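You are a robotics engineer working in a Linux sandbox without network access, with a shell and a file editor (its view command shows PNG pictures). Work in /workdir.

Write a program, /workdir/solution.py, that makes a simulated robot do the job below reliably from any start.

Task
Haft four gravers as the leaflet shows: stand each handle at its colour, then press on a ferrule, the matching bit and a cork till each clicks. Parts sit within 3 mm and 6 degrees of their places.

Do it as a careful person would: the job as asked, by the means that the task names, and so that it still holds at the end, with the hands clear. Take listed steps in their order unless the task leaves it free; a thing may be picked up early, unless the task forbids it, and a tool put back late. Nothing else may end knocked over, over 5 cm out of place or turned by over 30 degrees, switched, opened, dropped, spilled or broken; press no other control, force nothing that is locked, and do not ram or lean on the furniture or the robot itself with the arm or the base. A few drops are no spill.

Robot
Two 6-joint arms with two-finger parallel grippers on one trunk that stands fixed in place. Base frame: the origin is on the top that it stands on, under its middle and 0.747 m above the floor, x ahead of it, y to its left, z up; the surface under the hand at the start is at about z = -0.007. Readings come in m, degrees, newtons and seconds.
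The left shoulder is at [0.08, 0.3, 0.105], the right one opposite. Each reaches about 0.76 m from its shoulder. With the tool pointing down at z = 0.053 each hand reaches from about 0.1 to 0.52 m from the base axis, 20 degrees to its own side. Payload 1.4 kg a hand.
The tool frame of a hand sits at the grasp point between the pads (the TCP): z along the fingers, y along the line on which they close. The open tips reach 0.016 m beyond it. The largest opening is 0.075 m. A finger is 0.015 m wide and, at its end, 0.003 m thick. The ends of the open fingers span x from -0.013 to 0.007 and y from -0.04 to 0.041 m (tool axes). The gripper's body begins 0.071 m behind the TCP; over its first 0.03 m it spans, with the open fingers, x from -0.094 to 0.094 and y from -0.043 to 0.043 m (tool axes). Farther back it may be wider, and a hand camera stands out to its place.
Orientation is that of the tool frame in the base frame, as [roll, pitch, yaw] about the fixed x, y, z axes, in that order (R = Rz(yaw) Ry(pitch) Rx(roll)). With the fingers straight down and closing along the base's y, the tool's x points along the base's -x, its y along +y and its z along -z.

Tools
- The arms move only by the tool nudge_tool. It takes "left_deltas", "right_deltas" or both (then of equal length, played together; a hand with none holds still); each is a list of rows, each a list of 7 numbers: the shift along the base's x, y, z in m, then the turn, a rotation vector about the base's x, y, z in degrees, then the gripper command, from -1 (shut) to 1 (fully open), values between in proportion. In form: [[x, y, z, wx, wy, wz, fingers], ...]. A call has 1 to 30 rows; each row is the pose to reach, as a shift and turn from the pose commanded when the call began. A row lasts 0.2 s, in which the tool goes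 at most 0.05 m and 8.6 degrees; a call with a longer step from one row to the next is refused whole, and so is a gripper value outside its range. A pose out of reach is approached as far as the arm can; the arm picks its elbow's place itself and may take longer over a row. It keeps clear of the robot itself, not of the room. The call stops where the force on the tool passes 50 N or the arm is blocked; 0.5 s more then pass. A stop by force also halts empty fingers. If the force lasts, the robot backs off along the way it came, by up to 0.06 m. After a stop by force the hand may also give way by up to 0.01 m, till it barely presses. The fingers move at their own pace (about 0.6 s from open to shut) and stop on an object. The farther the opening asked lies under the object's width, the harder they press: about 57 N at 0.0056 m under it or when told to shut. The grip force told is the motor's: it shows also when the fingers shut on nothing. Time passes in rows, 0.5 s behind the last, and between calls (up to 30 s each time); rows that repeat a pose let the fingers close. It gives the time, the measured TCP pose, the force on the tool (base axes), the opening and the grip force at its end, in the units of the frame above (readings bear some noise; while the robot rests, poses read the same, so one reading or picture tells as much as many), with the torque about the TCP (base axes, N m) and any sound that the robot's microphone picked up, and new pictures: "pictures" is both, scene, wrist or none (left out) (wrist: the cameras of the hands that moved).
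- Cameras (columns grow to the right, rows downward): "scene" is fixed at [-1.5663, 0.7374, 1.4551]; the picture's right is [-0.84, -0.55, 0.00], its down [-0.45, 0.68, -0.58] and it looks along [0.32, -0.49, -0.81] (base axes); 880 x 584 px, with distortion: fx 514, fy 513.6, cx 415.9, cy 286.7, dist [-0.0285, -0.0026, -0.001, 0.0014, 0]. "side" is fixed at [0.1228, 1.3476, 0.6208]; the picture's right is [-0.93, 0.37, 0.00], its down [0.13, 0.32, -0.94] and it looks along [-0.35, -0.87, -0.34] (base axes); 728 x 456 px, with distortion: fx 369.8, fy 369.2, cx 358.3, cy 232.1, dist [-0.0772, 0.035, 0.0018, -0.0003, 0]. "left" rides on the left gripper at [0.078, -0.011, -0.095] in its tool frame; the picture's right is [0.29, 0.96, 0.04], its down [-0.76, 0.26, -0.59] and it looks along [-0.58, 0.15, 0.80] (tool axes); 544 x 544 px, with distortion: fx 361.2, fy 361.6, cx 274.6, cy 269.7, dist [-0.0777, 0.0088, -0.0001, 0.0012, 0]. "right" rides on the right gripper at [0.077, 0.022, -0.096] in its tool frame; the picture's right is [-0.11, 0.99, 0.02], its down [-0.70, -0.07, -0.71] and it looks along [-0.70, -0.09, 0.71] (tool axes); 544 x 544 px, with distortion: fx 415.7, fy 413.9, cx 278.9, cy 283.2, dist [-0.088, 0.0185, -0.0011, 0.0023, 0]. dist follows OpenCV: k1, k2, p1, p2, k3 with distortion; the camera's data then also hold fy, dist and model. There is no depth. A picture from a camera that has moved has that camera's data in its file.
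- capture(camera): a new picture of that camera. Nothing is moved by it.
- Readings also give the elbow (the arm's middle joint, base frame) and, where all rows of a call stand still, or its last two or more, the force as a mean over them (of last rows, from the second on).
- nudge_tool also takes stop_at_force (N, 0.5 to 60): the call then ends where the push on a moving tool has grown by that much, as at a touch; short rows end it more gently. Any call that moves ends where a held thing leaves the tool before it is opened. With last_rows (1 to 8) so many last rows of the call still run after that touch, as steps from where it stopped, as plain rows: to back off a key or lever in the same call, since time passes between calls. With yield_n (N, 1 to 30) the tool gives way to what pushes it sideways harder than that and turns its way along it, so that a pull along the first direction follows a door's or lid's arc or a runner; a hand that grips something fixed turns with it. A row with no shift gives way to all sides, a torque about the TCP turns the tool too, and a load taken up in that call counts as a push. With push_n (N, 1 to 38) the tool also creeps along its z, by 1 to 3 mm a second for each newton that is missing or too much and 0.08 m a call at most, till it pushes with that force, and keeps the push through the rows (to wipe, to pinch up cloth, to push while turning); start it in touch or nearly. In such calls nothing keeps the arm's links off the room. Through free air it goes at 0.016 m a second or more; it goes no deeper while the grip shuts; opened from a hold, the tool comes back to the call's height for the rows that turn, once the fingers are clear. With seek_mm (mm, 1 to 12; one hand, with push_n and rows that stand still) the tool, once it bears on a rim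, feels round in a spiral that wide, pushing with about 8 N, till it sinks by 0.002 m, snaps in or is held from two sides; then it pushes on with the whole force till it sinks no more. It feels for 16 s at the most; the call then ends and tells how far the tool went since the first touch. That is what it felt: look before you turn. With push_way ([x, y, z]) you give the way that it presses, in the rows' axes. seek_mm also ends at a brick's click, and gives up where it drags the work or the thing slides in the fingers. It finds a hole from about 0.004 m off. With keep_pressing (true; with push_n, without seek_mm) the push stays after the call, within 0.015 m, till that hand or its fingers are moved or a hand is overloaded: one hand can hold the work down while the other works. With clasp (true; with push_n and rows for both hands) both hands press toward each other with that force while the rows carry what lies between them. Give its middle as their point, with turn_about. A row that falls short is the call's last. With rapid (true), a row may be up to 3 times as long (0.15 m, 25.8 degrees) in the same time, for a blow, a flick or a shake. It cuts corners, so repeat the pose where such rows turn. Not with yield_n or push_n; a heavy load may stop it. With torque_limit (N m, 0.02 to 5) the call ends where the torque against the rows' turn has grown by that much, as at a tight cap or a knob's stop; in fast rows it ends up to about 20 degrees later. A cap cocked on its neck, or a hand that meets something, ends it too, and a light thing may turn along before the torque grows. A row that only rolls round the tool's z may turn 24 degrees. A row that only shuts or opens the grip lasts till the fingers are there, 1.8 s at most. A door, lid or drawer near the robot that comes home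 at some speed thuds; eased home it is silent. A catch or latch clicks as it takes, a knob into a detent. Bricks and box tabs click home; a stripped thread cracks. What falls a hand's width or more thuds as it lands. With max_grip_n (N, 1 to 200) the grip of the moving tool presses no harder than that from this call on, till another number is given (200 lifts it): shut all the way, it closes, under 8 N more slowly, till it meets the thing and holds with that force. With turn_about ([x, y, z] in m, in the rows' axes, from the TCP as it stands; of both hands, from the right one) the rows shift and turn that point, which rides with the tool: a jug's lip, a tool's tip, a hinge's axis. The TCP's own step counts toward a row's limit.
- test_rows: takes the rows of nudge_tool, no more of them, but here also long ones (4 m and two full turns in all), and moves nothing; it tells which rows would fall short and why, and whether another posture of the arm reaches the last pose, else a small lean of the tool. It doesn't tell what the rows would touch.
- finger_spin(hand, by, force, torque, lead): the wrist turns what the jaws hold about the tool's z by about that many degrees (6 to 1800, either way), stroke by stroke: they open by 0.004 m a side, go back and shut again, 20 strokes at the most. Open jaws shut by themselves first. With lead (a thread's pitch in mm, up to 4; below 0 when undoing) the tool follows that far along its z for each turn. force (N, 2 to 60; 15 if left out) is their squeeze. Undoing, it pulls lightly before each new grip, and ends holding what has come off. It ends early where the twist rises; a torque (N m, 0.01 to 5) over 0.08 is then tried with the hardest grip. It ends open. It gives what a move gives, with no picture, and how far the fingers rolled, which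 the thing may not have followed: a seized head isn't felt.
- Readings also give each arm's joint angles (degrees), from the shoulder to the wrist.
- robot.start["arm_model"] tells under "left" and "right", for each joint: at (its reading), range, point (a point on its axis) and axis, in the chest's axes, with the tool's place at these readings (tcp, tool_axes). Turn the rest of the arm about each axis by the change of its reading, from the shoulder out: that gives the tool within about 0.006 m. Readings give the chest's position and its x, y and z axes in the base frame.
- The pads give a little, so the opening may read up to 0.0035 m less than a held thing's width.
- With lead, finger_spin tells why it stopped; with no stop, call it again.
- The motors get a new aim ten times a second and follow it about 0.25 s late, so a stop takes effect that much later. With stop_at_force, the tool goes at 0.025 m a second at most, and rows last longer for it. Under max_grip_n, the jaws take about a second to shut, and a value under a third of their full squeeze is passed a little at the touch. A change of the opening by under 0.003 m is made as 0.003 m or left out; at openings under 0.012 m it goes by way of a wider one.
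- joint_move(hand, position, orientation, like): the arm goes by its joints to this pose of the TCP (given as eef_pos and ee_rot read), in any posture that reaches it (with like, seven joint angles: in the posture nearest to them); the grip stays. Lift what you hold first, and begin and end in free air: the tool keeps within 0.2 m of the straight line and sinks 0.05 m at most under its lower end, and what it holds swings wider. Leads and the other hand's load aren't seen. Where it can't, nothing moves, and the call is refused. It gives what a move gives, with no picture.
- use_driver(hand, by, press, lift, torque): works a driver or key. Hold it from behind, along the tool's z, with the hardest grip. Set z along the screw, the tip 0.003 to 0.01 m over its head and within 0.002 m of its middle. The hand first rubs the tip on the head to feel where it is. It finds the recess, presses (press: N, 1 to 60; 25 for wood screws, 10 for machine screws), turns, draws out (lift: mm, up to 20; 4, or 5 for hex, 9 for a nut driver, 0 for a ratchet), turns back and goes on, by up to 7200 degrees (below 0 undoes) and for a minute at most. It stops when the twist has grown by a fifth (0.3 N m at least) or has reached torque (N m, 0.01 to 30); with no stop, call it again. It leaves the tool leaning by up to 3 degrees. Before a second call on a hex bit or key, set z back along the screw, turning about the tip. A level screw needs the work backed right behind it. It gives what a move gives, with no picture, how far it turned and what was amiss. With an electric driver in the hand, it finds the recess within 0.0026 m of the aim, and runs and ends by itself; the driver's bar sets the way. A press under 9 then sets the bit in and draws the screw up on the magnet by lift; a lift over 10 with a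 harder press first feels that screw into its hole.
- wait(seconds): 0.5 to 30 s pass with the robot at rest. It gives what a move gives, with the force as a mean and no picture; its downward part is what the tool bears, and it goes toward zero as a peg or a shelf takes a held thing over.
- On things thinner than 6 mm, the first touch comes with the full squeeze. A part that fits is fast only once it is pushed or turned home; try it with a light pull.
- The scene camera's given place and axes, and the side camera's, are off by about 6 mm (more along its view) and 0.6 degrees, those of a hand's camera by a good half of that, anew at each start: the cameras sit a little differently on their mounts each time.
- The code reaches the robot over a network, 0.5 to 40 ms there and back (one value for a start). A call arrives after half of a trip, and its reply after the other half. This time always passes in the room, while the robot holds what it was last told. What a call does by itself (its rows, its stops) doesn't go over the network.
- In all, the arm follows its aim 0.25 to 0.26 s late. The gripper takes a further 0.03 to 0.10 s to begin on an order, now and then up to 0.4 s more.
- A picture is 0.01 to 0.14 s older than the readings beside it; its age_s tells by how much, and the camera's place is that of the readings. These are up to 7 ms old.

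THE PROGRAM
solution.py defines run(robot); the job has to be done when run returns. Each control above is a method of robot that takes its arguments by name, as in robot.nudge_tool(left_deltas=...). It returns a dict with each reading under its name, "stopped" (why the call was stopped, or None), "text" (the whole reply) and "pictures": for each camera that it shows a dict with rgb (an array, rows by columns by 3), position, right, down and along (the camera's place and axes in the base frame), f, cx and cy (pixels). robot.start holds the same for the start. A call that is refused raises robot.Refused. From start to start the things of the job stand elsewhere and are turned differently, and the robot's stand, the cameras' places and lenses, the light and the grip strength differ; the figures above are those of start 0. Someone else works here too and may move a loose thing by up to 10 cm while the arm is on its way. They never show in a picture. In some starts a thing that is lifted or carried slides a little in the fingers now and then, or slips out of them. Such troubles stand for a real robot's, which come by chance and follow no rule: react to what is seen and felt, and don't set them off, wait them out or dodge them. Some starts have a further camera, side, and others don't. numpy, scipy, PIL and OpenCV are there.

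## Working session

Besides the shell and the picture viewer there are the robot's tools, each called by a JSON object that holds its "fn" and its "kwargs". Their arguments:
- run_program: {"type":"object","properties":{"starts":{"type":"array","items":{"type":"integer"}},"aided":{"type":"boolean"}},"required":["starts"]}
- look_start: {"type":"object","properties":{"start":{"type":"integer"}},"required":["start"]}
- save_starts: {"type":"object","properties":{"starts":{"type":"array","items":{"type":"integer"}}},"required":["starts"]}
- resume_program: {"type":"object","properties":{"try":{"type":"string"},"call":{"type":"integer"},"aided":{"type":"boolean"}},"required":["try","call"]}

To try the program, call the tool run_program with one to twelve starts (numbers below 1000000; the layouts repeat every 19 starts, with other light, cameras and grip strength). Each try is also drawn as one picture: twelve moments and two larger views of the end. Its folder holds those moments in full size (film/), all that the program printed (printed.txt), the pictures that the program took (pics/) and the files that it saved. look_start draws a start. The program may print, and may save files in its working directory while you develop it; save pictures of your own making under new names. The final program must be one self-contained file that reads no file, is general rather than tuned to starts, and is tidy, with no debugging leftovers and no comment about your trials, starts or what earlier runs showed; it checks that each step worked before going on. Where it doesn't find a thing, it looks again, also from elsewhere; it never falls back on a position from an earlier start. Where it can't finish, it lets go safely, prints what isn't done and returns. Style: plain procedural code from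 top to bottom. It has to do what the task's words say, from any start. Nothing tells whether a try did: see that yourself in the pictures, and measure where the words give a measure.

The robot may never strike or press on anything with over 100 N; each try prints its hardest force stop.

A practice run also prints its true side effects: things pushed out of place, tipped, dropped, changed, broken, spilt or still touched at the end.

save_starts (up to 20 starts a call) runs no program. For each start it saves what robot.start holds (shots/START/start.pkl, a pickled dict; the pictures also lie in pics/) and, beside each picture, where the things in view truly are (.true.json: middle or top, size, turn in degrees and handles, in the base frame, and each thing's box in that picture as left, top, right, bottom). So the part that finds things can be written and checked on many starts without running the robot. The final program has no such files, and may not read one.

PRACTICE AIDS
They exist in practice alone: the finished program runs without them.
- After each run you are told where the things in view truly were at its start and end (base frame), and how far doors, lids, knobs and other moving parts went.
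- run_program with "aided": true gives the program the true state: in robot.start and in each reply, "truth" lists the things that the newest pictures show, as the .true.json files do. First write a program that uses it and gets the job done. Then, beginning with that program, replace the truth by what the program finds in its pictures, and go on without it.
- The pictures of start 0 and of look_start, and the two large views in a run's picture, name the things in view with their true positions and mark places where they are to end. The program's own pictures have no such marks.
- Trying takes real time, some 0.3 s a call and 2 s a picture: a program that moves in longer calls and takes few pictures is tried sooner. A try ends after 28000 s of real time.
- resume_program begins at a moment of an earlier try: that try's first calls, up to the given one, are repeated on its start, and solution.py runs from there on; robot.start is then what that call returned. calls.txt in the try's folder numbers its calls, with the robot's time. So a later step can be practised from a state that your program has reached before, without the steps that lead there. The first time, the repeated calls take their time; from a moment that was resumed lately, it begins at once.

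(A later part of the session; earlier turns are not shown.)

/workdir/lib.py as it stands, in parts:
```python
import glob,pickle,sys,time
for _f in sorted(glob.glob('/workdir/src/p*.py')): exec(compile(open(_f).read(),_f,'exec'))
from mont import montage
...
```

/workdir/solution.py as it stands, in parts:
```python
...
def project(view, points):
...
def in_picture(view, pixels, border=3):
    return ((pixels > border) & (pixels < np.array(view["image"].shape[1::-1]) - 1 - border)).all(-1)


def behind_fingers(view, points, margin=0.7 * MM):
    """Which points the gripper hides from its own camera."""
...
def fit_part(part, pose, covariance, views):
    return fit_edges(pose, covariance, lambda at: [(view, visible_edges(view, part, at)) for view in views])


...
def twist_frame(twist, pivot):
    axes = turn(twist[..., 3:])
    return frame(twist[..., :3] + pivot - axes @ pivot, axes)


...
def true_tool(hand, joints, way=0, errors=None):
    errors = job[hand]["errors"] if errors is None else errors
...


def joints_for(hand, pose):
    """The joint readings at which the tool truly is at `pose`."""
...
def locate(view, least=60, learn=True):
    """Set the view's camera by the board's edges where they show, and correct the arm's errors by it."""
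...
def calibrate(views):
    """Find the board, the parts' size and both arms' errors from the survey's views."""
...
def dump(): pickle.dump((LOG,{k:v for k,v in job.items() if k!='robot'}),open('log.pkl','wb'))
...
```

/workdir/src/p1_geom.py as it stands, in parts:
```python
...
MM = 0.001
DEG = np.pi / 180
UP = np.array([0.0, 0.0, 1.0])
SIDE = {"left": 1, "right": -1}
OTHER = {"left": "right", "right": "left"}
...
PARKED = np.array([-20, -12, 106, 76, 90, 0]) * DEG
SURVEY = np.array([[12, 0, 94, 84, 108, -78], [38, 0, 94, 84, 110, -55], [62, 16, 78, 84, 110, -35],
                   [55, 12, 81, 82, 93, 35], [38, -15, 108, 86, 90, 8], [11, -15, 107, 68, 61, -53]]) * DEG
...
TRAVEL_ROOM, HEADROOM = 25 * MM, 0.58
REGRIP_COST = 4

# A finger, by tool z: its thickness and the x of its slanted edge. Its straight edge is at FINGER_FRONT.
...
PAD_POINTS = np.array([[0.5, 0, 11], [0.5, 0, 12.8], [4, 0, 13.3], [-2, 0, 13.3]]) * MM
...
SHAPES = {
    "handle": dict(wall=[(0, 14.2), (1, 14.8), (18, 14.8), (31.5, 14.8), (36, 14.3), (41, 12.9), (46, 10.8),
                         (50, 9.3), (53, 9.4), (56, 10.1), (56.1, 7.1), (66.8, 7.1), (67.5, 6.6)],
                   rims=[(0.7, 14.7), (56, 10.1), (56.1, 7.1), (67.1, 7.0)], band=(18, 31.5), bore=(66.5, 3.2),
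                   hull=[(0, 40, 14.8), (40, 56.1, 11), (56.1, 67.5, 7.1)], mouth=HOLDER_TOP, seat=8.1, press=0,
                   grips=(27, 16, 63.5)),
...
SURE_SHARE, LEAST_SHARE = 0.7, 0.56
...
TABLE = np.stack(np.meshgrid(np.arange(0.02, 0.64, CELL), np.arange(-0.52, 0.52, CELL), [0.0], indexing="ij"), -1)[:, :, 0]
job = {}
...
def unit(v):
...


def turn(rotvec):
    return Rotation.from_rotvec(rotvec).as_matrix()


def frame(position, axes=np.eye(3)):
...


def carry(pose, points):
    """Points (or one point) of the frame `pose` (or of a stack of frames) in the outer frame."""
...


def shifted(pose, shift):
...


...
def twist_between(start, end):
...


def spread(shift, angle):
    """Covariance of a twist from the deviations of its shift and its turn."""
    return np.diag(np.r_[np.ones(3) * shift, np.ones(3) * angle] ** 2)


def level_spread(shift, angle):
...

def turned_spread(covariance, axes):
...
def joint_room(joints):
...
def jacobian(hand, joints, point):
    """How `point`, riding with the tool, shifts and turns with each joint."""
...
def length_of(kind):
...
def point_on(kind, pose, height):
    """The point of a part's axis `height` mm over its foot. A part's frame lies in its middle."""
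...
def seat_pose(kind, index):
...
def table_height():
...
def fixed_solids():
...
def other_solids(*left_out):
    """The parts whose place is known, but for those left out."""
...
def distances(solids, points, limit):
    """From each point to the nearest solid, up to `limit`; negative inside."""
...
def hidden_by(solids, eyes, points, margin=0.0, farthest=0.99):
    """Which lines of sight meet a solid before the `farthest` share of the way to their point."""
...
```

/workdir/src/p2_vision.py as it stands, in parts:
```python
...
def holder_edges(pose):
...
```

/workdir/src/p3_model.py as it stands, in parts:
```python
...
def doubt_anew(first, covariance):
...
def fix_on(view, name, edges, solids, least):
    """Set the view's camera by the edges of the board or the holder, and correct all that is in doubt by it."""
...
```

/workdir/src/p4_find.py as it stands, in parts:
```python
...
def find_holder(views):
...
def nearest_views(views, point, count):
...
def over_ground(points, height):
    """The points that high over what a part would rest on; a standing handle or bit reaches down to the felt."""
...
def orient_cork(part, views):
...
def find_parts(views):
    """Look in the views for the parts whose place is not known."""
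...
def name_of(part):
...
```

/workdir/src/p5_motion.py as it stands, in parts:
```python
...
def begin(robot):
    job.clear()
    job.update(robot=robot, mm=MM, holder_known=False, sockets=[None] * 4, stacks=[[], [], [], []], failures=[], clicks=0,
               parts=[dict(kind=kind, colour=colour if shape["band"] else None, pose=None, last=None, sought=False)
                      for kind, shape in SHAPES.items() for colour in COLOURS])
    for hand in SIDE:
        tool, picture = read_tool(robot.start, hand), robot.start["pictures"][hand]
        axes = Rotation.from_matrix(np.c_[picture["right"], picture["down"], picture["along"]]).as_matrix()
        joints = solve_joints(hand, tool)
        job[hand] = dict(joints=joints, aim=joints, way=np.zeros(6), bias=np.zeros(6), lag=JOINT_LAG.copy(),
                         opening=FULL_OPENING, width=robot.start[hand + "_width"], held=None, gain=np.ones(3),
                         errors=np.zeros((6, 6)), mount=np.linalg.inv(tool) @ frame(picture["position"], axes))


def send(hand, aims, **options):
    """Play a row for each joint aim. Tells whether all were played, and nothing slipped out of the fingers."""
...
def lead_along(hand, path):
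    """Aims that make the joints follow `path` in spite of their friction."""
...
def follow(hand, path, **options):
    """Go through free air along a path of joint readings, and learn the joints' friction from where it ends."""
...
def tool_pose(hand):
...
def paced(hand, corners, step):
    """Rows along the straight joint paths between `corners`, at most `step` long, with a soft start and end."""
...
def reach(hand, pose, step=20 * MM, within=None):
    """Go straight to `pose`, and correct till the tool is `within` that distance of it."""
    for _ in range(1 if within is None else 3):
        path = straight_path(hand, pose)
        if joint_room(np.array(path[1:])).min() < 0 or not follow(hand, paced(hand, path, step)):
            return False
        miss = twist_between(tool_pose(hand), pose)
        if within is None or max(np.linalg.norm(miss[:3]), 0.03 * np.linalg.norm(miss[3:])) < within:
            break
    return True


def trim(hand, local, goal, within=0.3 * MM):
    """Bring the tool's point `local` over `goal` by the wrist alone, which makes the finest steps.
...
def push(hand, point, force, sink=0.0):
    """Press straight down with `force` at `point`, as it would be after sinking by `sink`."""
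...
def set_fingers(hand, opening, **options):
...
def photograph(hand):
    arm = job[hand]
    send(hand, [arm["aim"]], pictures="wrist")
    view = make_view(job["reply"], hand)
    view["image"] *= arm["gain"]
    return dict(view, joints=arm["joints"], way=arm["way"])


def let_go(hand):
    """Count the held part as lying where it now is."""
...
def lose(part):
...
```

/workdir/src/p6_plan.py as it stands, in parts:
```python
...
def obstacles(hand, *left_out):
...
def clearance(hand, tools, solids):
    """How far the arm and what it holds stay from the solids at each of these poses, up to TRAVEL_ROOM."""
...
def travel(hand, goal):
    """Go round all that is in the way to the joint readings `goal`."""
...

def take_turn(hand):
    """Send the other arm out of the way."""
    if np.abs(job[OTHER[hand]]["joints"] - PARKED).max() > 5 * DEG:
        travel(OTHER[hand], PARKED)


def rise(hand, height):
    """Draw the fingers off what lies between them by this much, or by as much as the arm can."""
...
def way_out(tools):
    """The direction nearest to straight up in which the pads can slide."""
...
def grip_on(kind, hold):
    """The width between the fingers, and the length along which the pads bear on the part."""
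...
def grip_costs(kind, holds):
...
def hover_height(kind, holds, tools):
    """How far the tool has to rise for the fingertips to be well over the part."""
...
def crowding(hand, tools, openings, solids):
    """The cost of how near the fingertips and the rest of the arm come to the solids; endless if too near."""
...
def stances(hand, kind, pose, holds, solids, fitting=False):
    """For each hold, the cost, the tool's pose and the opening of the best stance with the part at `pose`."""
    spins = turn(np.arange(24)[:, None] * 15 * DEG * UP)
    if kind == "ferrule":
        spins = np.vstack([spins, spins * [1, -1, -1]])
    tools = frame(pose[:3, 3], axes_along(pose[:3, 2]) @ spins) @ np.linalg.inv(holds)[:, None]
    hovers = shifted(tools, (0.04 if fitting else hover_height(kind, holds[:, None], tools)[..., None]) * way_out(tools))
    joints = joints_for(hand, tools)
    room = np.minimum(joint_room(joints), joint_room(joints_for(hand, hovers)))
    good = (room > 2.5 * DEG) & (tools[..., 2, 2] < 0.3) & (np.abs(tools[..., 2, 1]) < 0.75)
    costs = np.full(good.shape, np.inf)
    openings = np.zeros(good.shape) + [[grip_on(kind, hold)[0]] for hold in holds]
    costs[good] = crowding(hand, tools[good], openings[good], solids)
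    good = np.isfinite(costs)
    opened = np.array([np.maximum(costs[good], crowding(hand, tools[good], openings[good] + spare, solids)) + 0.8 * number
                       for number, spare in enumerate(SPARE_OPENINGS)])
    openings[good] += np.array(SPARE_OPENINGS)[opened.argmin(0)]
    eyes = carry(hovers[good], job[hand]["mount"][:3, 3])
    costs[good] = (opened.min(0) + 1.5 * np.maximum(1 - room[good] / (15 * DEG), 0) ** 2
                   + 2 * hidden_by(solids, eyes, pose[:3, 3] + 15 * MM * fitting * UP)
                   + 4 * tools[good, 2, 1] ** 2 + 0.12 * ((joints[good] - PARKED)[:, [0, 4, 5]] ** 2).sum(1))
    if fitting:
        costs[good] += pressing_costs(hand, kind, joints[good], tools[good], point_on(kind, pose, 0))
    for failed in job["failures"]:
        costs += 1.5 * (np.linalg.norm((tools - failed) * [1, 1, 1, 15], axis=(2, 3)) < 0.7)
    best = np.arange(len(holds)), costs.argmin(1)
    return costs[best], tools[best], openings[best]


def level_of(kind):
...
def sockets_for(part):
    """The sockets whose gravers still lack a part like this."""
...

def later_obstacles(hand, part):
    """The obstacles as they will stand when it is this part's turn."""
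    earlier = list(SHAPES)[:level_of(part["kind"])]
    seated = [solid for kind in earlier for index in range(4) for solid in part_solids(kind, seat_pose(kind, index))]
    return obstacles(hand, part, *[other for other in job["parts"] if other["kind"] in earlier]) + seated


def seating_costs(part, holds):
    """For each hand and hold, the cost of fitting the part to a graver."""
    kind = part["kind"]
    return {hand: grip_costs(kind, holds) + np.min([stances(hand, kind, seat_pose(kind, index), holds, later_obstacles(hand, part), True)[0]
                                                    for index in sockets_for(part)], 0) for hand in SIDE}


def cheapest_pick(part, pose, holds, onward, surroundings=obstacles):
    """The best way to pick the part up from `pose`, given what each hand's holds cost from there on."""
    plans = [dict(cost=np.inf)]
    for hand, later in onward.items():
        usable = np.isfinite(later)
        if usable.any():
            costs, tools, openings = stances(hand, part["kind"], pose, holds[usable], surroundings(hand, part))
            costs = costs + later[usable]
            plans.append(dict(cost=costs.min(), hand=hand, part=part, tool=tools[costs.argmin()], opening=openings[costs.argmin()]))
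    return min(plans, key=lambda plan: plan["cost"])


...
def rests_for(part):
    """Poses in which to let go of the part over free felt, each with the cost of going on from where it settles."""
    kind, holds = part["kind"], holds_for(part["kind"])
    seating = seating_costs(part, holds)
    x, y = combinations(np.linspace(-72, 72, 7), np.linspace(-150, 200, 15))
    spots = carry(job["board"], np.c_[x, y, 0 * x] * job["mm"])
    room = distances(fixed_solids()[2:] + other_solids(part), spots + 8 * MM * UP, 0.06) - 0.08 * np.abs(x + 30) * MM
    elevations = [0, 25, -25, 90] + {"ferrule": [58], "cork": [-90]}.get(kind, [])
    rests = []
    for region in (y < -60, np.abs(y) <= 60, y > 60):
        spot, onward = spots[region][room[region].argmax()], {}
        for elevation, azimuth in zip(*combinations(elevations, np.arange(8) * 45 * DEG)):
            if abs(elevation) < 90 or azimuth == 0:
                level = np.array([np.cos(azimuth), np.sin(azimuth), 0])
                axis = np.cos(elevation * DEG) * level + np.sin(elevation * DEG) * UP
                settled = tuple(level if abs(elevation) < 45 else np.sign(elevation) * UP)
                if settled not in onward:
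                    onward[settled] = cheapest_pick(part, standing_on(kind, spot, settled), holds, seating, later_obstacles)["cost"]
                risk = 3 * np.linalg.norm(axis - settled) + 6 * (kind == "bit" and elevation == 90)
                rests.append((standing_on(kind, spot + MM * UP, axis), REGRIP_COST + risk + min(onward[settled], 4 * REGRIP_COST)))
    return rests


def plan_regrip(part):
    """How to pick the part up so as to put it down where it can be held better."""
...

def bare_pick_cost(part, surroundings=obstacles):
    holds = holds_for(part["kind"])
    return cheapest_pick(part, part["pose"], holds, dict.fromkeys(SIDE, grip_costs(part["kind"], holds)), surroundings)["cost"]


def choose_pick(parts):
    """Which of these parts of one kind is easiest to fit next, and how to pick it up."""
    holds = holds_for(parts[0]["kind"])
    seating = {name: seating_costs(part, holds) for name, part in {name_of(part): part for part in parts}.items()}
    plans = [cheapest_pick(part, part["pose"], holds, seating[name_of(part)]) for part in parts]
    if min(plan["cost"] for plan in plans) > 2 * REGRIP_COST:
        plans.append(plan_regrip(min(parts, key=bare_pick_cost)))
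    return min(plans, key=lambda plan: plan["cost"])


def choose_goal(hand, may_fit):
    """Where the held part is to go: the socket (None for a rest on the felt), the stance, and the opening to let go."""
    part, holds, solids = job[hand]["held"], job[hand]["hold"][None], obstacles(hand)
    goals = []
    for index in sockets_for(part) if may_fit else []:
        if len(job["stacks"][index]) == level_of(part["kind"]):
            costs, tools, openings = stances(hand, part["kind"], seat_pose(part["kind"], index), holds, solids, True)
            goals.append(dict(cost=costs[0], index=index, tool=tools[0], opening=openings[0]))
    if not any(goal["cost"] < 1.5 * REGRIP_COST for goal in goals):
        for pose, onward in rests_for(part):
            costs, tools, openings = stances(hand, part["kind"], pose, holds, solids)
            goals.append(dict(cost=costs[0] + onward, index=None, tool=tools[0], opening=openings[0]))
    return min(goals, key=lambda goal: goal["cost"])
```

```bash
cd /workdir && cat > src/p7_task.py <<'E'


# ---------------------------------------------------------------- looking

def is_fitted(part):
    return any(part is other for stack in job["stacks"] for other in stack)


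def loose_parts():
    return [part for part in job["parts"] if part["pose"] is not None and not is_fitted(part)]


def missing_parts():
    return [part for part in job["parts"] if part["pose"] is None]


def something_moved():
    return not job["holder_known"] or any(not part["sought"] for part in missing_parts())


def is_gone(fit):
    return fit["sought"] > 45 and fit["share"] < 0.25


def look(hand):
    """Take a picture. It corrects the arm's errors, the holder's place and the hold, and shows which parts are gone."""
    arm, view = job[hand], photograph(hand)
    if arm["held"]:
        arm["held"]["pose"] = tool_pose(hand) @ arm["hold"]
    locate(view, fixed_solids()[3:] + other_solids())
    watched = loose_parts()
    if job["holder_known"]:
        doubt_anew(0, level_spread(MM, 0.6 * DEG))
        fit = fix_on(view, "holder", holder_edges(job["holder"]), other_solids(), 30)
        job["holder_known"] = fit["sought"] < 100 or fit["share"] > 0.4
        watched += [stack[-1] for stack in job["stacks"] if stack and fit["share"] > LEAST_SHARE]
    view["tool"] = view["camera"] @ np.linalg.inv(arm["mount"])
    for part in watched:
        if part is arm["held"]:
            measure_hold(hand, view)
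        elif is_gone(fit_part(part, part["pose"], spread(2 * MM, 2 * DEG), [view])):
            lose(part)
    return view


def measure_hold(hand, view):
    """Refine the hold by the view. The part may also have slid or swung between the pads."""
    arm, part, tool = job[hand], job[hand]["held"], view["tool"]
    narrow, wide = (turned_spread(spread([shift, 0.4 * MM, shift], np.array([0.7, angle, 0.7]) * DEG), tool[:3, :3])
                    for shift, angle in ((0.5 * MM, 1.2), (4 * MM, 10)))
    best = fit_part(part, tool @ arm["hold"], narrow, [view])
    for swing in np.array([0, 20, -20, 40, -40]) * DEG:
        if swing == 0 or best["share"] < 0.45:
            guess = tool @ twist_frame(swing * np.eye(6)[4], PAD_POINTS[0]) @ arm["hold"]
            fit = fit_part(part, fit_part(part, guess, wide, [view])["pose"], narrow, [view])
            if fit["share"] > max(0.45, best["share"] + 0.15) and fit["found"] > best["found"] + 4:
                best = fit
    part["pose"] = best["pose"]
    if part["kind"] == "cork":
        orient_cork(part, [view])
    arm["hold"] = np.linalg.inv(tool) @ part["pose"]


def as_read(view):
    """Turns places that the view shows into places as the arm's readings have them."""
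    return true_tool(view["hand"], view["joints"], view["way"]) @ np.linalg.inv(view["tool"])


def viewpoints(hand, points, weights):
    """Joint readings in free air from which the camera looks down on the points, and how well it shows each."""
    random, count, mount = job["random"], 5000, job[hand]["mount"]
    axes = turn(random.normal(0, [0.4, 0.4, 0], (count, 3))) @ turn(random.uniform(-np.pi, np.pi, (count, 1)) * UP) * [1, -1, -1]
    targets = random.normal(random.choice(points, count, p=weights / weights.sum()), [0.05, 0.05, 0])
    tools = frame(targets - random.uniform(0.25, 0.38, (count, 1)) * axes[..., 2], axes) @ np.linalg.inv(mount)
    tools = tools[(joint_room(joints_for(hand, tools)) > 3 * DEG) & (tools[:, 2, 3] > table_height() + 0.15)][:80]
    for tool in tools[clearance(hand, tools, obstacles(hand)) >= TRAVEL_ROOM] if len(tools) else []:
        view = dict(job[hand]["view"], camera=tool @ mount)
        eye = view["camera"][:3, 3]
        shown = in_picture(view, project(view, points), 30) & ~behind_fingers(view, points, 5 * MM)
        shown &= ~hidden_by(fixed_solids()[2:] + other_solids(), eye, points)
        yield hand, joints_for(hand, tool), eye, shown * np.minimum(1, 0.28 / np.linalg.norm(points - eye, axis=1)) ** 2


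def find_on_gravers(views):
    """Look for the missing parts where they belong: one that slips may fall into place."""
    for part in missing_parts():
        for index, stack in enumerate(job["stacks"]):
            seat = seat_pose(part["kind"], index)
            if part["pose"] is None and len(stack) == level_of(part["kind"]):
                fit = fit_part(part, seat, spread([MM, MM, 3 * MM], 2 * DEG), nearest_views(views, seat[:3, 3], 5))
                if fit["found"] > 90 and fit["share"] > LEAST_SHARE:
                    part["pose"] = fit["pose"]
                    if part["home"] == index:
                        stack.append(part)


def search(views=()):
    """Look from one place after another till the holder and the missing parts are found. Tells whether they are."""
    views, points = list(views), over_ground(TABLE[::8, ::8].reshape(-1, 3), 10 * MM)
    points = points[distances(fixed_solids()[4:], points, MM) > 0]
    seen = np.zeros(len(points))
    for _ in range(SEARCH_VIEWS):
        centres = [(job["board"][:3, 3], 0.3) if part["last"] is None else (part["last"], 0.08) for part in missing_parts()]
        centres += [] if job["holder_known"] else [(job["holder"][:3, 3], 0.12)]
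        if not centres:
            break
        weights = 0.4 ** seen * sum(size / (size ** 2 + ((points - centre)[:, :2] ** 2).sum(1)) ** 2 for centre, size in centres)
        eyes = np.array([UP] + [view["camera"][:3, 3] for view in views])
        hands = [hand for hand in SIDE if not job[OTHER[hand]]["held"]]
        choices = [choice for hand in hands for choice in viewpoints(hand, points, weights)]
        if not choices:
            continue
        merits = [shown @ weights * min(np.linalg.norm(eyes - eye, axis=1).min() + 0.05, 0.17) * (0.85 if is_parked(hand) else 1)
                  for hand, _, eye, shown in choices]
        hand, joints, _, shown = choices[np.argmax(merits)]
        if take_turn(hand) and travel(hand, joints):
            views.append(look(hand))
            seen += shown
            if len(views) > 1 and (job["holder_known"] or find_holder(views)):
                find_parts(views)
                find_on_gravers(views)
    for part in missing_parts():
        part["sought"] = True
    return job["holder_known"] and not missing_parts()


def survey():
    """Look the table over with both hands, and find all that is on it."""
    views = []
    for aside in (0, 12 * DEG):
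        for hand in SIDE:
            rise(hand, 0.04)
            for joints in [PARKED, *(SURVEY - aside * np.eye(6)[0]), PARKED]:
                if follow(hand, paced(hand, [job[hand]["joints"], joints], 36 * MM)) and joints is not PARKED:
                    views.append(photograph(hand))
        if calibrate(views):
            find_parts(views)
            search(views)
            return True
    return False


# ---------------------------------------------------------------- picking up and fitting

def pick_up(plan):
    """Grip the part where a close look shows it, and lift it. Tells whether it is in the hand."""
    hand, part = plan["hand"], plan["part"]
    arm, kind, planned = job[hand], part["kind"], part["pose"]
    hold = np.linalg.inv(plan["tool"]) @ planned
    way = way_out(plan["tool"])
    arm["opening"] = plan["opening"]
    if not (take_turn(hand) and travel(hand, joints_for(hand, shifted(plan["tool"], hover_height(kind, hold, plan["tool"]) * way)))):
        return False
    view = look(hand)
    if something_moved():
        return False
    fit = fit_part(part, planned, spread([2.5 * MM, 2.5 * MM, 0.4 * MM], np.array([1, 1, 4]) * DEG), [view])
    if fit["sought"] > 25 and fit["share"] < 0.38:
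        lose(part)
        return False
    part["pose"] = fit["pose"]
    if kind == "cork":
        orient_cork(part, [view])
    if not is_near(part["pose"], planned, 3.5 * MM, 12 * DEG):
        return False
    tool = as_read(view) @ part["pose"] @ np.linalg.inv(hold)
    if reach(hand, shifted(tool, 10 * MM * way), 12 * MM, 2 * MM) and reach(hand, tool, 6 * MM, MM):
        set_fingers(hand, 0)
        arm["hold"] = np.linalg.inv(tool_pose(hand)) @ as_read(view) @ part["pose"]
        arm["hold"][1, 3] = 0
        if -4 * MM < arm["width"] - grip_on(kind, hold)[0] < 1.5 * MM:
            arm["held"] = part
            rise(hand, 40 * MM)
            look(hand)
            return arm["held"] is not None
    set_fingers(hand, plan["opening"])
    rise(hand, hover_height(kind, hold, plan["tool"]))
    lose(part)
    return False


def release(hand, opening):
    lift = hover_height(job[hand]["held"]["kind"], job[hand]["hold"], tool_pose(hand))
    part = let_go(hand)
    set_fingers(hand, opening)
    rise(hand, lift)
    return part


def upright(hand, stance, foot):
    """The tool's pose nearest to `stance` at which the held part stands upright with its foot at `foot`."""
    arm = job[hand]
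    axes = turn(np.cross(stance[:3, :3] @ arm["hold"][:3, 2], UP)) @ stance[:3, :3]
    return frame(foot - axes @ point_on(arm["held"]["kind"], arm["hold"], 0), axes)


def mouth_for(kind, index):
    return point_on(kind, seat_pose(kind, index), SHAPES[kind]["mouth"] - SHAPES[kind]["seat"])


def sight_mouth(hand, index):
    """Look where the held part's foot has to meet the graver; None if the part or the graver has shifted much."""
    arm, hold = job[hand], job[hand]["hold"]
    view = look(hand)
    stack = job["stacks"][index]
    if not (arm["held"] and job["holder_known"] and len(stack) == level_of(arm["held"]["kind"])
            and is_near(arm["hold"], hold, 3 * MM, 8 * DEG)):
        return None
    mouth = mouth_for(arm["held"]["kind"], index)
    if stack:
        base = stack[::2][-1]
        doubt = spread([0.8 * MM, 0.8 * MM, 0.15 * MM] if view["located"] else 1.5 * MM, 0.5 * DEG)
        fit = fit_part(base, seat_pose(base["kind"], index), doubt, [view])
        if is_gone(fit):
            job["holder_known"] = False
            return None
        if fit["share"] > 0.4:
            base["pose"] = fit["pose"]
        mouth = carry(base["pose"], length_of(base["kind"]) / 2 * UP)
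    return carry(as_read(view), mouth)


def press_home(hand, mouth):
    """Lower the held part into the mouth and press, harder step by step. Tells whether it went home."""
    arm, kind, clicks = job[hand], job[hand]["held"]["kind"], job["clicks"]
    shape, foot = SHAPES[kind], point_on(kind, arm["hold"], 0)
    full_depth = (shape["mouth"] - shape["seat"]) * job["mm"]
    lowering = trim(hand, foot, mouth) - 4 * MM / jacobian(hand, arm["joints"], mouth)[2, 1]
    send(hand, lead_along(hand, np.linspace(arm["joints"], arm["joints"] + lowering * np.eye(6)[1], 6)))
    for force in (1, 1, 2, 3, *range(6, shape["press"] + 1, 4)):
        point = carry(tool_pose(hand), foot)
        depth = mouth[2] - point[2]
        if job["clicks"] > clicks or (force > 1 and depth < 3.5 * MM) or not arm["held"]:
            break
        if not push(hand, point, force, np.clip(full_depth - depth, 0, 5 * MM if force < 6 else 2 * MM)):
            break
    for share in (0.4, 0.1, 0) if force > 3 else (0,):
        push(hand, carry(tool_pose(hand), foot), share * force)
    depth = mouth[2] - carry(tool_pose(hand), foot)[2]
    return arm["held"] and (job["clicks"] > clicks if shape["press"] else depth > full_depth - 3 * MM)


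def fit_to_graver(hand, goal):
    """Tells whether the held part could be brought home on the goal's graver."""
    arm, index, stance = job[hand], goal["index"], goal["tool"]
    if (stance @ arm["hold"])[2, 2] < 0:
        arm["hold"] = arm["hold"] * [1, -1, -1, 1]
    if not travel(hand, joints_for(hand, upright(hand, stance, mouth_for(arm["held"]["kind"], index) + 20 * MM * UP))):
        return False
    mouth = sight_mouth(hand, index)
    away = unit((stance @ arm["mount"])[:3, 2] * [1, 1, 0])
    for offset in AIM_OFFSETS:
        if mouth is None or not arm["held"] or not reach(hand, upright(hand, stance, mouth + GAP * UP), 10 * MM, 2 * MM):
            return False
        mouth = sight_mouth(hand, index)
        if mouth is not None and is_near(tool_pose(hand), upright(hand, stance, mouth + GAP * UP), 3.5 * MM, 2.5 * DEG):
            if press_home(hand, mouth + offset * away):
                return True
    return False


def put_down(hand, goal):
    """Set the held part on the felt. It has to be looked for afterwards, since it may roll or tip."""
    arm = job[hand]
    if np.isfinite(goal["cost"]):
        lift = hover_height(arm["held"]["kind"], arm["hold"], goal["tool"]) * way_out(goal["tool"])
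        if travel(hand, joints_for(hand, shifted(goal["tool"], lift))) and reach(hand, shifted(goal["tool"], -MM * UP), 8 * MM, 1.5 * MM):
            lose(release(hand, goal["opening"]))


def deliver(hand, may_fit):
    """Fit the held part to a graver and check it there, or else put it down. Tells whether it is fitted."""
    arm = job[hand]
    for attempt in range(5):
        if not job["holder_known"]:
            search()
        if not arm["held"]:
            break
        goal = choose_goal(hand, may_fit and job["holder_known"] and attempt < 3)
        if goal["index"] is None:
            put_down(hand, goal)
        elif fit_to_graver(hand, goal):
            part = release(hand, goal["opening"])
            part.update(pose=seat_pose(part["kind"], goal["index"]), home=goal["index"])
            job["stacks"][goal["index"]].append(part)
            look(hand)
            return is_fitted(part)
        job["failures"].append(goal["tool"])
        rise(hand, 25 * MM)
    return False


# ---------------------------------------------------------------- the job

def haft_gravers():
    """Fit the parts kind by kind in the leaflet's order, till all are home or too much has gone wrong."""
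    setbacks = 0
    while setbacks < MOST_SETBACKS and not all(map(is_fitted, job["parts"])) and not any(job[hand]["held"] for hand in SIDE):
        kind = next(part["kind"] for part in job["parts"] if not is_fitted(part))
        due = [part for part in loose_parts() if part["kind"] == kind]
        if something_moved() or not due:
            setbacks += 0 if search() else 4
            continue
        plan = plan_ahead(kind) or choose_pick(due)
        if not np.isfinite(plan["cost"]):
            lose(due[0])
            setbacks += 6
        elif not pick_up(plan):
            job["failures"].append(plan["tool"])
            setbacks += 1
        elif not deliver(plan["hand"], plan["part"]["kind"] == kind):
            setbacks += 1


def run(robot):
    begin(robot)
    try:
        if survey():
            haft_gravers()
            for hand in SIDE:
                deliver(hand, False)
                take_turn(OTHER[hand])
        else:
            print("The parts board and the holder were not found.")
    except robot.Refused as refusal:
        print("The robot refused a move:", refusal)
    undone = [name_of(part) for part in job["parts"] if not is_fitted(part)]
    print("Not fitted: " + ", ".join(undone) if undone else "All four gravers are hafted.")
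E
python - <<'E'
def sub(f,a,b,n=1):
    s=open(f).read(); assert s.count(a)>=1,(f,a); open(f,'w').write(s.replace(a,b) if n==0 else s.replace(a,b,n))
import os; os.chdir('/workdir')
sub('src/p1_geom.py','REGRIP_COST = 4\n','''REGRIP_COST, MOST_SETBACKS, SEARCH_VIEWS = 4, 36, 8
GAP, AIM_OFFSETS = 4.5 * MM, np.array([0, 0, 1, -1]) * MM
''')
sub('src/p1_geom.py','''def spread(shift''','''def is_near(pose, other, shift, angle):
    twist = twist_between(pose, other)
    return np.linalg.norm(twist[:3]) < shift and np.linalg.norm(twist[3:]) < angle


def spread(shift''')
sub('src/p5_motion.py','''        miss = twist_between(tool_pose(hand), pose)
        if within is None or max(np.linalg.norm(miss[:3]), 0.03 * np.linalg.norm(miss[3:])) < within:
''','''        if within is None or is_near(tool_pose(hand), pose, within, within / 0.03):
''')
sub('src/p5_motion.py','''failures=[], clicks=0,
               parts=[dict(kind=kind, colour=colour if shape["band"] else None, pose=None, last=None, sought=False)
''','''failures=[], clicks=0,
               random=np.random.default_rng(0),
               parts=[dict(kind=kind, colour=colour if shape["band"] else None, pose=None, last=None, sought=False, home=None, foreseen=None)
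''')
sub('src/p5_motion.py','''    return dict(view, joints=arm["joints"], way=arm["way"])
''','''    arm["view"] = dict(view, joints=arm["joints"], way=arm["way"])
    return arm["view"]
''')
sub('src/p6_plan.py','''def take_turn(hand):
    """Send the other arm out of the way."""
    if np.abs(job[OTHER[hand]]["joints"] - PARKED).max() > 5 * DEG:
        travel(OTHER[hand], PARKED)
''','''def is_parked(hand):
    return np.abs(job[hand]["joints"] - PARKED).max() < 5 * DEG


def take_turn(hand):
    """Send the other arm out of the way."""
    return is_parked(OTHER[hand]) or travel(OTHER[hand], PARKED)
''')
sub('src/p6_plan.py','''def later_obstacles(hand, part):
    """The obstacles as they will stand when it is this part's turn."""
    earlier = list(SHAPES)[:level_of(part["kind"])]
''','''def later_obstacles(hand, part, level):
    """The obstacles as they will stand when so many kinds of parts are fitted."""
    earlier = list(SHAPES)[:level]
''')
sub('src/p6_plan.py','''    kind = part["kind"]
    return {hand: grip_costs(kind, holds) + np.min([stances(hand, kind, seat_pose(kind, index), holds, later_obstacles(hand, part), True)[0]
                                                    for index in sockets_for(part)], 0) for hand in SIDE}


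def cheapest_pick(part, pose, holds, onward, surroundings=obstacles):''','''    kind, costs = part["kind"], {}
    for hand in SIDE:
        solids = later_obstacles(hand, part, level_of(kind))
        each = [stances(hand, kind, seat_pose(kind, index), holds, solids, True)[0] for index in sockets_for(part)]
        costs[hand] = grip_costs(kind, holds) + np.min(each, 0)
    return costs


def cheapest_pick(part, pose, holds, onward, level=0):''')
sub('src/p6_plan.py','holds[usable], surroundings(hand, part))','holds[usable], later_obstacles(hand, part, level))')
sub('src/p6_plan.py','holds, seating, later_obstacles)["cost"]','holds, seating, level_of(kind))["cost"]')
sub('src/p6_plan.py','''def bare_pick_cost(part, surroundings=obstacles):''','''def bare_pick_cost(part, level=0):''')
sub('src/p6_plan.py','''holds)), surroundings)["cost"]
''','''holds)), level)["cost"]


def plan_ahead(kind):
    """How to move a part out of a place that will be hard to get at once this kind is fitted, if there is one."""
    for part in loose_parts():
        if level_of(part["kind"]) > level_of(kind) and part["foreseen"] != kind and kind != "ferrule":
            part["foreseen"], bearable = kind, bare_pick_cost(part) + 3
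            if all(bare_pick_cost(part, level) > bearable for level in (level_of(kind) + 1, level_of(part["kind"]))):
                plan = plan_regrip(part)
                if np.isfinite(plan["cost"]):
                    return plan
    return None
''')
sub('src/p6_plan.py','''        plans.append(plan_regrip(min(parts, key=bare_pick_cost)))
''','''        plans.append(plan_regrip(min(parts, key=bare_pick_cost)))
    for other in sorted(loose_parts(), key=lambda other: np.linalg.norm(other["pose"][:2, 3] - parts[0]["pose"][:2, 3]))[1:3]:
        if np.isinf(min(plan["cost"] for plan in plans)):
            plans.append(plan_regrip(other))
''')
sub('src/p6_plan.py','''    costs[good] = (opened.min(0) + 1.5''','''    costs[good] = (np.maximum(opened.min(0), crowding(hand, hovers[good], openings[good], solids))
                   + 1.5''')
sub('src/p6_plan.py','''    return min(goals, key=lambda goal: goal["cost"])''','''    return min(reversed(goals), key=lambda goal: goal["cost"])''')
E
cat > sb.py <<'E'
import os
def sub(f,a,b,n=1):
    f='/workdir/'+f if os.path.exists('/workdir/'+f) else [os.path.join('/workdir/src',x) for x in os.listdir('/workdir/src') if x.startswith(f)][0]
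    s=open(f).read(); assert s.count(a)>=1,(f,a); assert n==0 or s.count(a)==1,('many',f,a); open(f,'w').write(s.replace(a,b))
E
cp dev.py bak/dev_old.py
cat > dev.py <<'E'

# ---- dev only
import pickle,time,traceback
np.set_printoptions(precision=1,suppress=True,linewidth=220)
LOG=[]; SNAP={}; FITS=[]
def say(*a): print(len(LOG)-1,*a,file=open('say.txt','a'))
def slim(r):
    d=dict(r); d['pictures']={c:{k:v for k,v in p.items() if k!='rgb'} for c,p in r['pictures'].items()}; return d
class Spy:
    def __init__(s,r): s.r=r; s.start=r.start; s.Refused=r.Refused; LOG.append(slim(r.start))
    def nudge_tool(s,**k):
        r=s.r.nudge_tool(**k); d=slim(r); d['args']=k; d['before']={h:{n:np.copy(job[h][n]) for n in('aim','joints','bias','lag','way')} for h in SIDE}; LOG.append(d)
        x=[l for l in r['text'].split('\n') if not l.startswith(('left_','right_','chest','time_s','left joints','right joints','truth'))]
        if x: say('   !!',[l[:110] for l in x])
        return r
def snap(tag):
    J={k:v for k,v in job.items() if k not in('robot','reply')}
    for h in SIDE: J[h]={k:v for k,v in job[h].items() if k!='view'}
    SNAP[len(LOG)-1,tag]=pickle.dumps(J)
def wrap(name):
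    def deco(f):
        old=globals()[name]; globals()[name]=lambda *a,**k: f(old,*a,**k)
    return deco
def onboard(p): return (carry(np.linalg.inv(job['board']),p)*1000).round().astype(int)
def desc(tool,hold):
    z=tool[:3,2]; return 'phi %.0f z(%.0f,%.0f) y%.1f'%(np.arctan2(-hold[0,2],-hold[2,2])/DEG,np.arctan2(z[1],z[0])/DEG,np.arccos(-z[2])/DEG,hold[1,2])
def tw(a,b): t=twist_between(a,b); return np.r_[t[:3]*1000,t[3:]/DEG]
@wrap('fit_part')
def _(old,part,pose,cov,views):
    f=old(part,pose,cov,views); FITS.append((part,pose,f)); del FITS[:-40]
    import sys; c=sys._getframe(2).f_code.co_name
    if c in('pick_up','sight_mouth','find_on_gravers'): say('   fit',c,name_of(part),f['found'],f['sought'],tw(pose,f['pose']))
    if c=='look' and f['sought']>45 and f['share']<.4: say('   weak',name_of(part),onboard(pose[:3,3]),f['found'],f['sought'])
    return f
FIX=[]
@wrap('fix_on')
def _(old,view,name,*a):
    f=old(view,name,*a); FIX.append('%s %d/%d'%(name[0],f['found'],f['sought'])); return f
@wrap('look')
def _(old,h):
    snap('look'); FIX.clear(); H=job['holder']; v=old(h); say('  look',h[0],*FIX,'res',tw(tool_pose(h),v['tool'])[:3],'H',tw(H,job['holder'])[[0,1,5]],'' if job['holder_known'] else 'HOLDER LOST'); return v
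@wrap('measure_hold')
def _(old,h,v):
    b=job[h]['hold']; FITS.clear(); old(h,v); say('   hold',['%d/%d'%(f['found'],f['sought']) for _,_,f in FITS[::2]],tw(b,job[h]['hold']),'%.1f'%job[h]['held']['hole'] if job[h]['held']['kind']=='cork' else '')
@wrap('lose')
def _(old,p): say('LOSE',name_of(p),onboard(p['pose'][:3,3])); old(p)
@wrap('calibrate')
def _(old,V):
    ok=old(V); say('calibrated',ok,job['board'][:3,3]*1000,'%.1f'%(job['mm']*483000),''.join('01'[v['located']] for v in V),job['sockets'],tw(job['board'],job['holder'])[[0,1,5]],onboard(job['leaflet'][:3,3]) if ok else ''); return ok
@wrap('find_parts')
def _(old,V):
    M=missing_parts(); t=time.process_time(); snap('find'); SNAP[len(LOG)-1,'views']=pickle.dumps([{k:x for k,x in v.items() if k!='image'} for v in V]); old(V)
    for p in M:
        if p['pose'] is not None: say('  found',name_of(p),onboard(p['pose'][:3,3]),(p['pose'][:3,3]*1000).round(),p['pose'][:3,2],'%.1f'%p['hole'] if p['kind']=='cork' else '')
    say(' find',len(V),'views %.0fs'%(time.process_time()-t),'missing',[name_of(p) for p in missing_parts()])
@wrap('photograph')
def _(old,h): v=old(h); v['i']=len(LOG)-1; return v
@wrap('search')
def _(old,*a): say('SEARCH',[name_of(p) for p in missing_parts()],job['holder_known']); return old(*a)
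@wrap('plan_ahead')
def _(old,k):
    snap('plan'); job['t0']=time.process_time(); p=old(k)
    if p: say('EARLY')
    return p
@wrap('choose_pick')
def _(old,P):
    p=old(P)
    if np.isinf(p['cost']): say('NO PLAN',[(name_of(q),onboard(q['pose'][:3,3])) for q in P])
    return p
@wrap('pick_up')
def _(old,plan):
    p=plan['part']; h=plan['hand']; hold=np.linalg.inv(plan['tool'])@p['pose']
    say('PICK',name_of(p),onboard(p['pose'][:3,3]),h,'cost %.1f'%plan['cost'],desc(plan['tool'],hold),np.array(grip_on(p['kind'],hold))*1000,'t',job['reply']['time_s'],'plan %.0fs'%(time.process_time()-job['t0']))
    ok=old(plan); say(' picked' if ok else ' PICK FAILED',job[h]['width'],tw(hold,job[h]['hold']) if ok else ''); return ok
@wrap('choose_goal')
def _(old,h,m):
    snap('goal'); g=old(h,m); say(' goal',g['index'],'cost %.1f'%g['cost'],desc(g['tool'],job[h]['hold'])); return g
@wrap('route')
def _(old,h,q):
    r=old(h,q)
    if not r or min(x for _,x in r)<.005: snap('route'); say('  route' if r else '  NO ROUTE',h[0],[int(x*1000) for _,x in r],(q/DEG).tolist() if not r else '')
    return r
@wrap('reach')
def _(old,h,*a):
    ok=old(h,*a)
    if not ok: say('  REACH FAILED',job[h]['joints']/DEG)
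    return ok
TR=[]
def note(h,tag):
    if TR and job[h]['held']:
        d=(carry(tool_pose(h),point_on(job[h]['held']['kind'],job[h]['hold'],0))-TR[0])*1000; TR.append('%s:(%.1f %.1f %.1f|%.0f)'%(tag,*d,job['reply'][h+'_ft_force'][2]))
@wrap('trim')
def _(old,h,*a): r=old(h,*a); note(h,'trim'); return r
@wrap('push')
def _(old,h,pt,f,*a):
    if len(TR)==2: note(h,'low')
    r=old(h,pt,f,*a); note(h,'%.0f'%f); return r
@wrap('press_home')
def _(old,h,m):
    TR[:]=[m]; tilt=(tool_pose(h)@job[h]['hold'])[:2,2]/DEG; r=old(h,m); say(' HOME' if r else ' JAM','tilt',tilt,*TR[1:]); TR.clear(); return r
@wrap('run')
def _(old,robot):
    try: old(Spy(robot))
    except Exception: print(traceback.format_exc()); say('CRASH',traceback.format_exc())
    finally:
        snap('end'); say('END',LOG[-1]['time_s'],[len(s) for s in job['stacks']],'cpu %.0f'%time.process_time()); pickle.dump((LOG,SNAP),open('log.pkl','wb'))
E
cat > mk.sh <<'E'
cd /workdir; if [ "$1" = final ]; then cat src/p*.py > solution.py; else cat src/p*.py dev.py > solution.py; fi; python -m pyflakes solution.py 2>/dev/null | grep -v "redefinition of unused '_'" ; python -c "import ast;ast.parse(open('solution.py').read())"; wc -l solution.py
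E
sh mk.sh; python -m pyflakes --version
```

```text
1856 solution.py
python3.13: No module named pyflakes
```

{"fn": "run_program", "kwargs": {"starts": [0]}}

```text
start 0: the program ran to its end; ended at 1048 s after 605 calls; force stops 0; side effects: none; picture: runs/009_start0/film.png
truly, at the start (base frame, m): red banded handle middle [0.342, 0.188, 0.038], turned -81.0 degrees; blue banded handle middle [0.159, 0.216, 0.027], turned 36.0 degrees; green banded handle middle [0.394, 0.196, 0.038], turned -81.0 degrees; yellow banded handle middle [0.289, 0.18, 0.038], turned -81.0 degrees; brass ferrule middle [0.241, 0.111, 0.01], turned -129.0 degrees; red banded bit middle [0.347, -0.202, 0.054], turned -81.0 degrees; cork guard middle [0.362, 0.144, 0.012], turned -168.0 degrees; brass ferrule middle [0.264, 0.008, 0.01], turned -81.0 degrees; blue banded bit middle [0.297, -0.231, 0.051], turned 72.0 degrees; cork guard middle [0.422, 0.032, 0.016], turned -81.0 degrees; brass ferrule middle [0.272, -0.045, 0.01], turned -81.0 degrees; green banded bit middle [0.442, -0.207, 0.051], turned 108.0 degrees; cork guard middle [0.485, -0.072, 0.001], turned -76.0 degrees; yellow banded bit middle [0.399, -0.194, 0.054], turned -81.0 degrees; cork guard middle [0.492, -0.125, 0.001], turned -166.0 degrees; graver parts board middle [0.344, -0.007, 0.009], turned -81.0 degrees
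truly, at the end (base frame, m): red banded handle middle [0.338, 0.072, 0.046], turned -110.0 degrees; blue banded handle middle [0.346, 0.02, 0.046], turned -38.0 degrees; green banded handle middle [0.353, -0.033, 0.046], turned -111.0 degrees; yellow banded handle middle [0.361, -0.086, 0.046], turned -111.0 degrees; brass ferrule middle [0.338, 0.072, 0.074], turned -130.0 degrees; red banded bit middle [0.338, 0.072, 0.109], turned -53.0 degrees; cork guard middle [0.338, 0.072, 0.149], turned 55.0 degrees; brass ferrule middle [0.346, 0.02, 0.074], turned -95.0 degrees; blue banded bit middle [0.346, 0.02, 0.109], turned 71.0 degrees; cork guard middle [0.361, -0.086, 0.149], turned -128.0 degrees; brass ferrule middle [0.353, -0.033, 0.074], turned -66.0 degrees; green banded bit middle [0.353, -0.033, 0.109], turned 139.0 degrees; cork guard middle [0.346, 0.02, 0.149], turned 164.0 degrees; brass ferrule middle [0.361, -0.086, 0.074], turned -110.0 degrees; yellow banded bit middle [0.361, -0.086, 0.109], turned -64.0 degrees; cork guard middle [0.353, -0.033, 0.149], turned 165.0 degrees
All four gravers are hafted.
```

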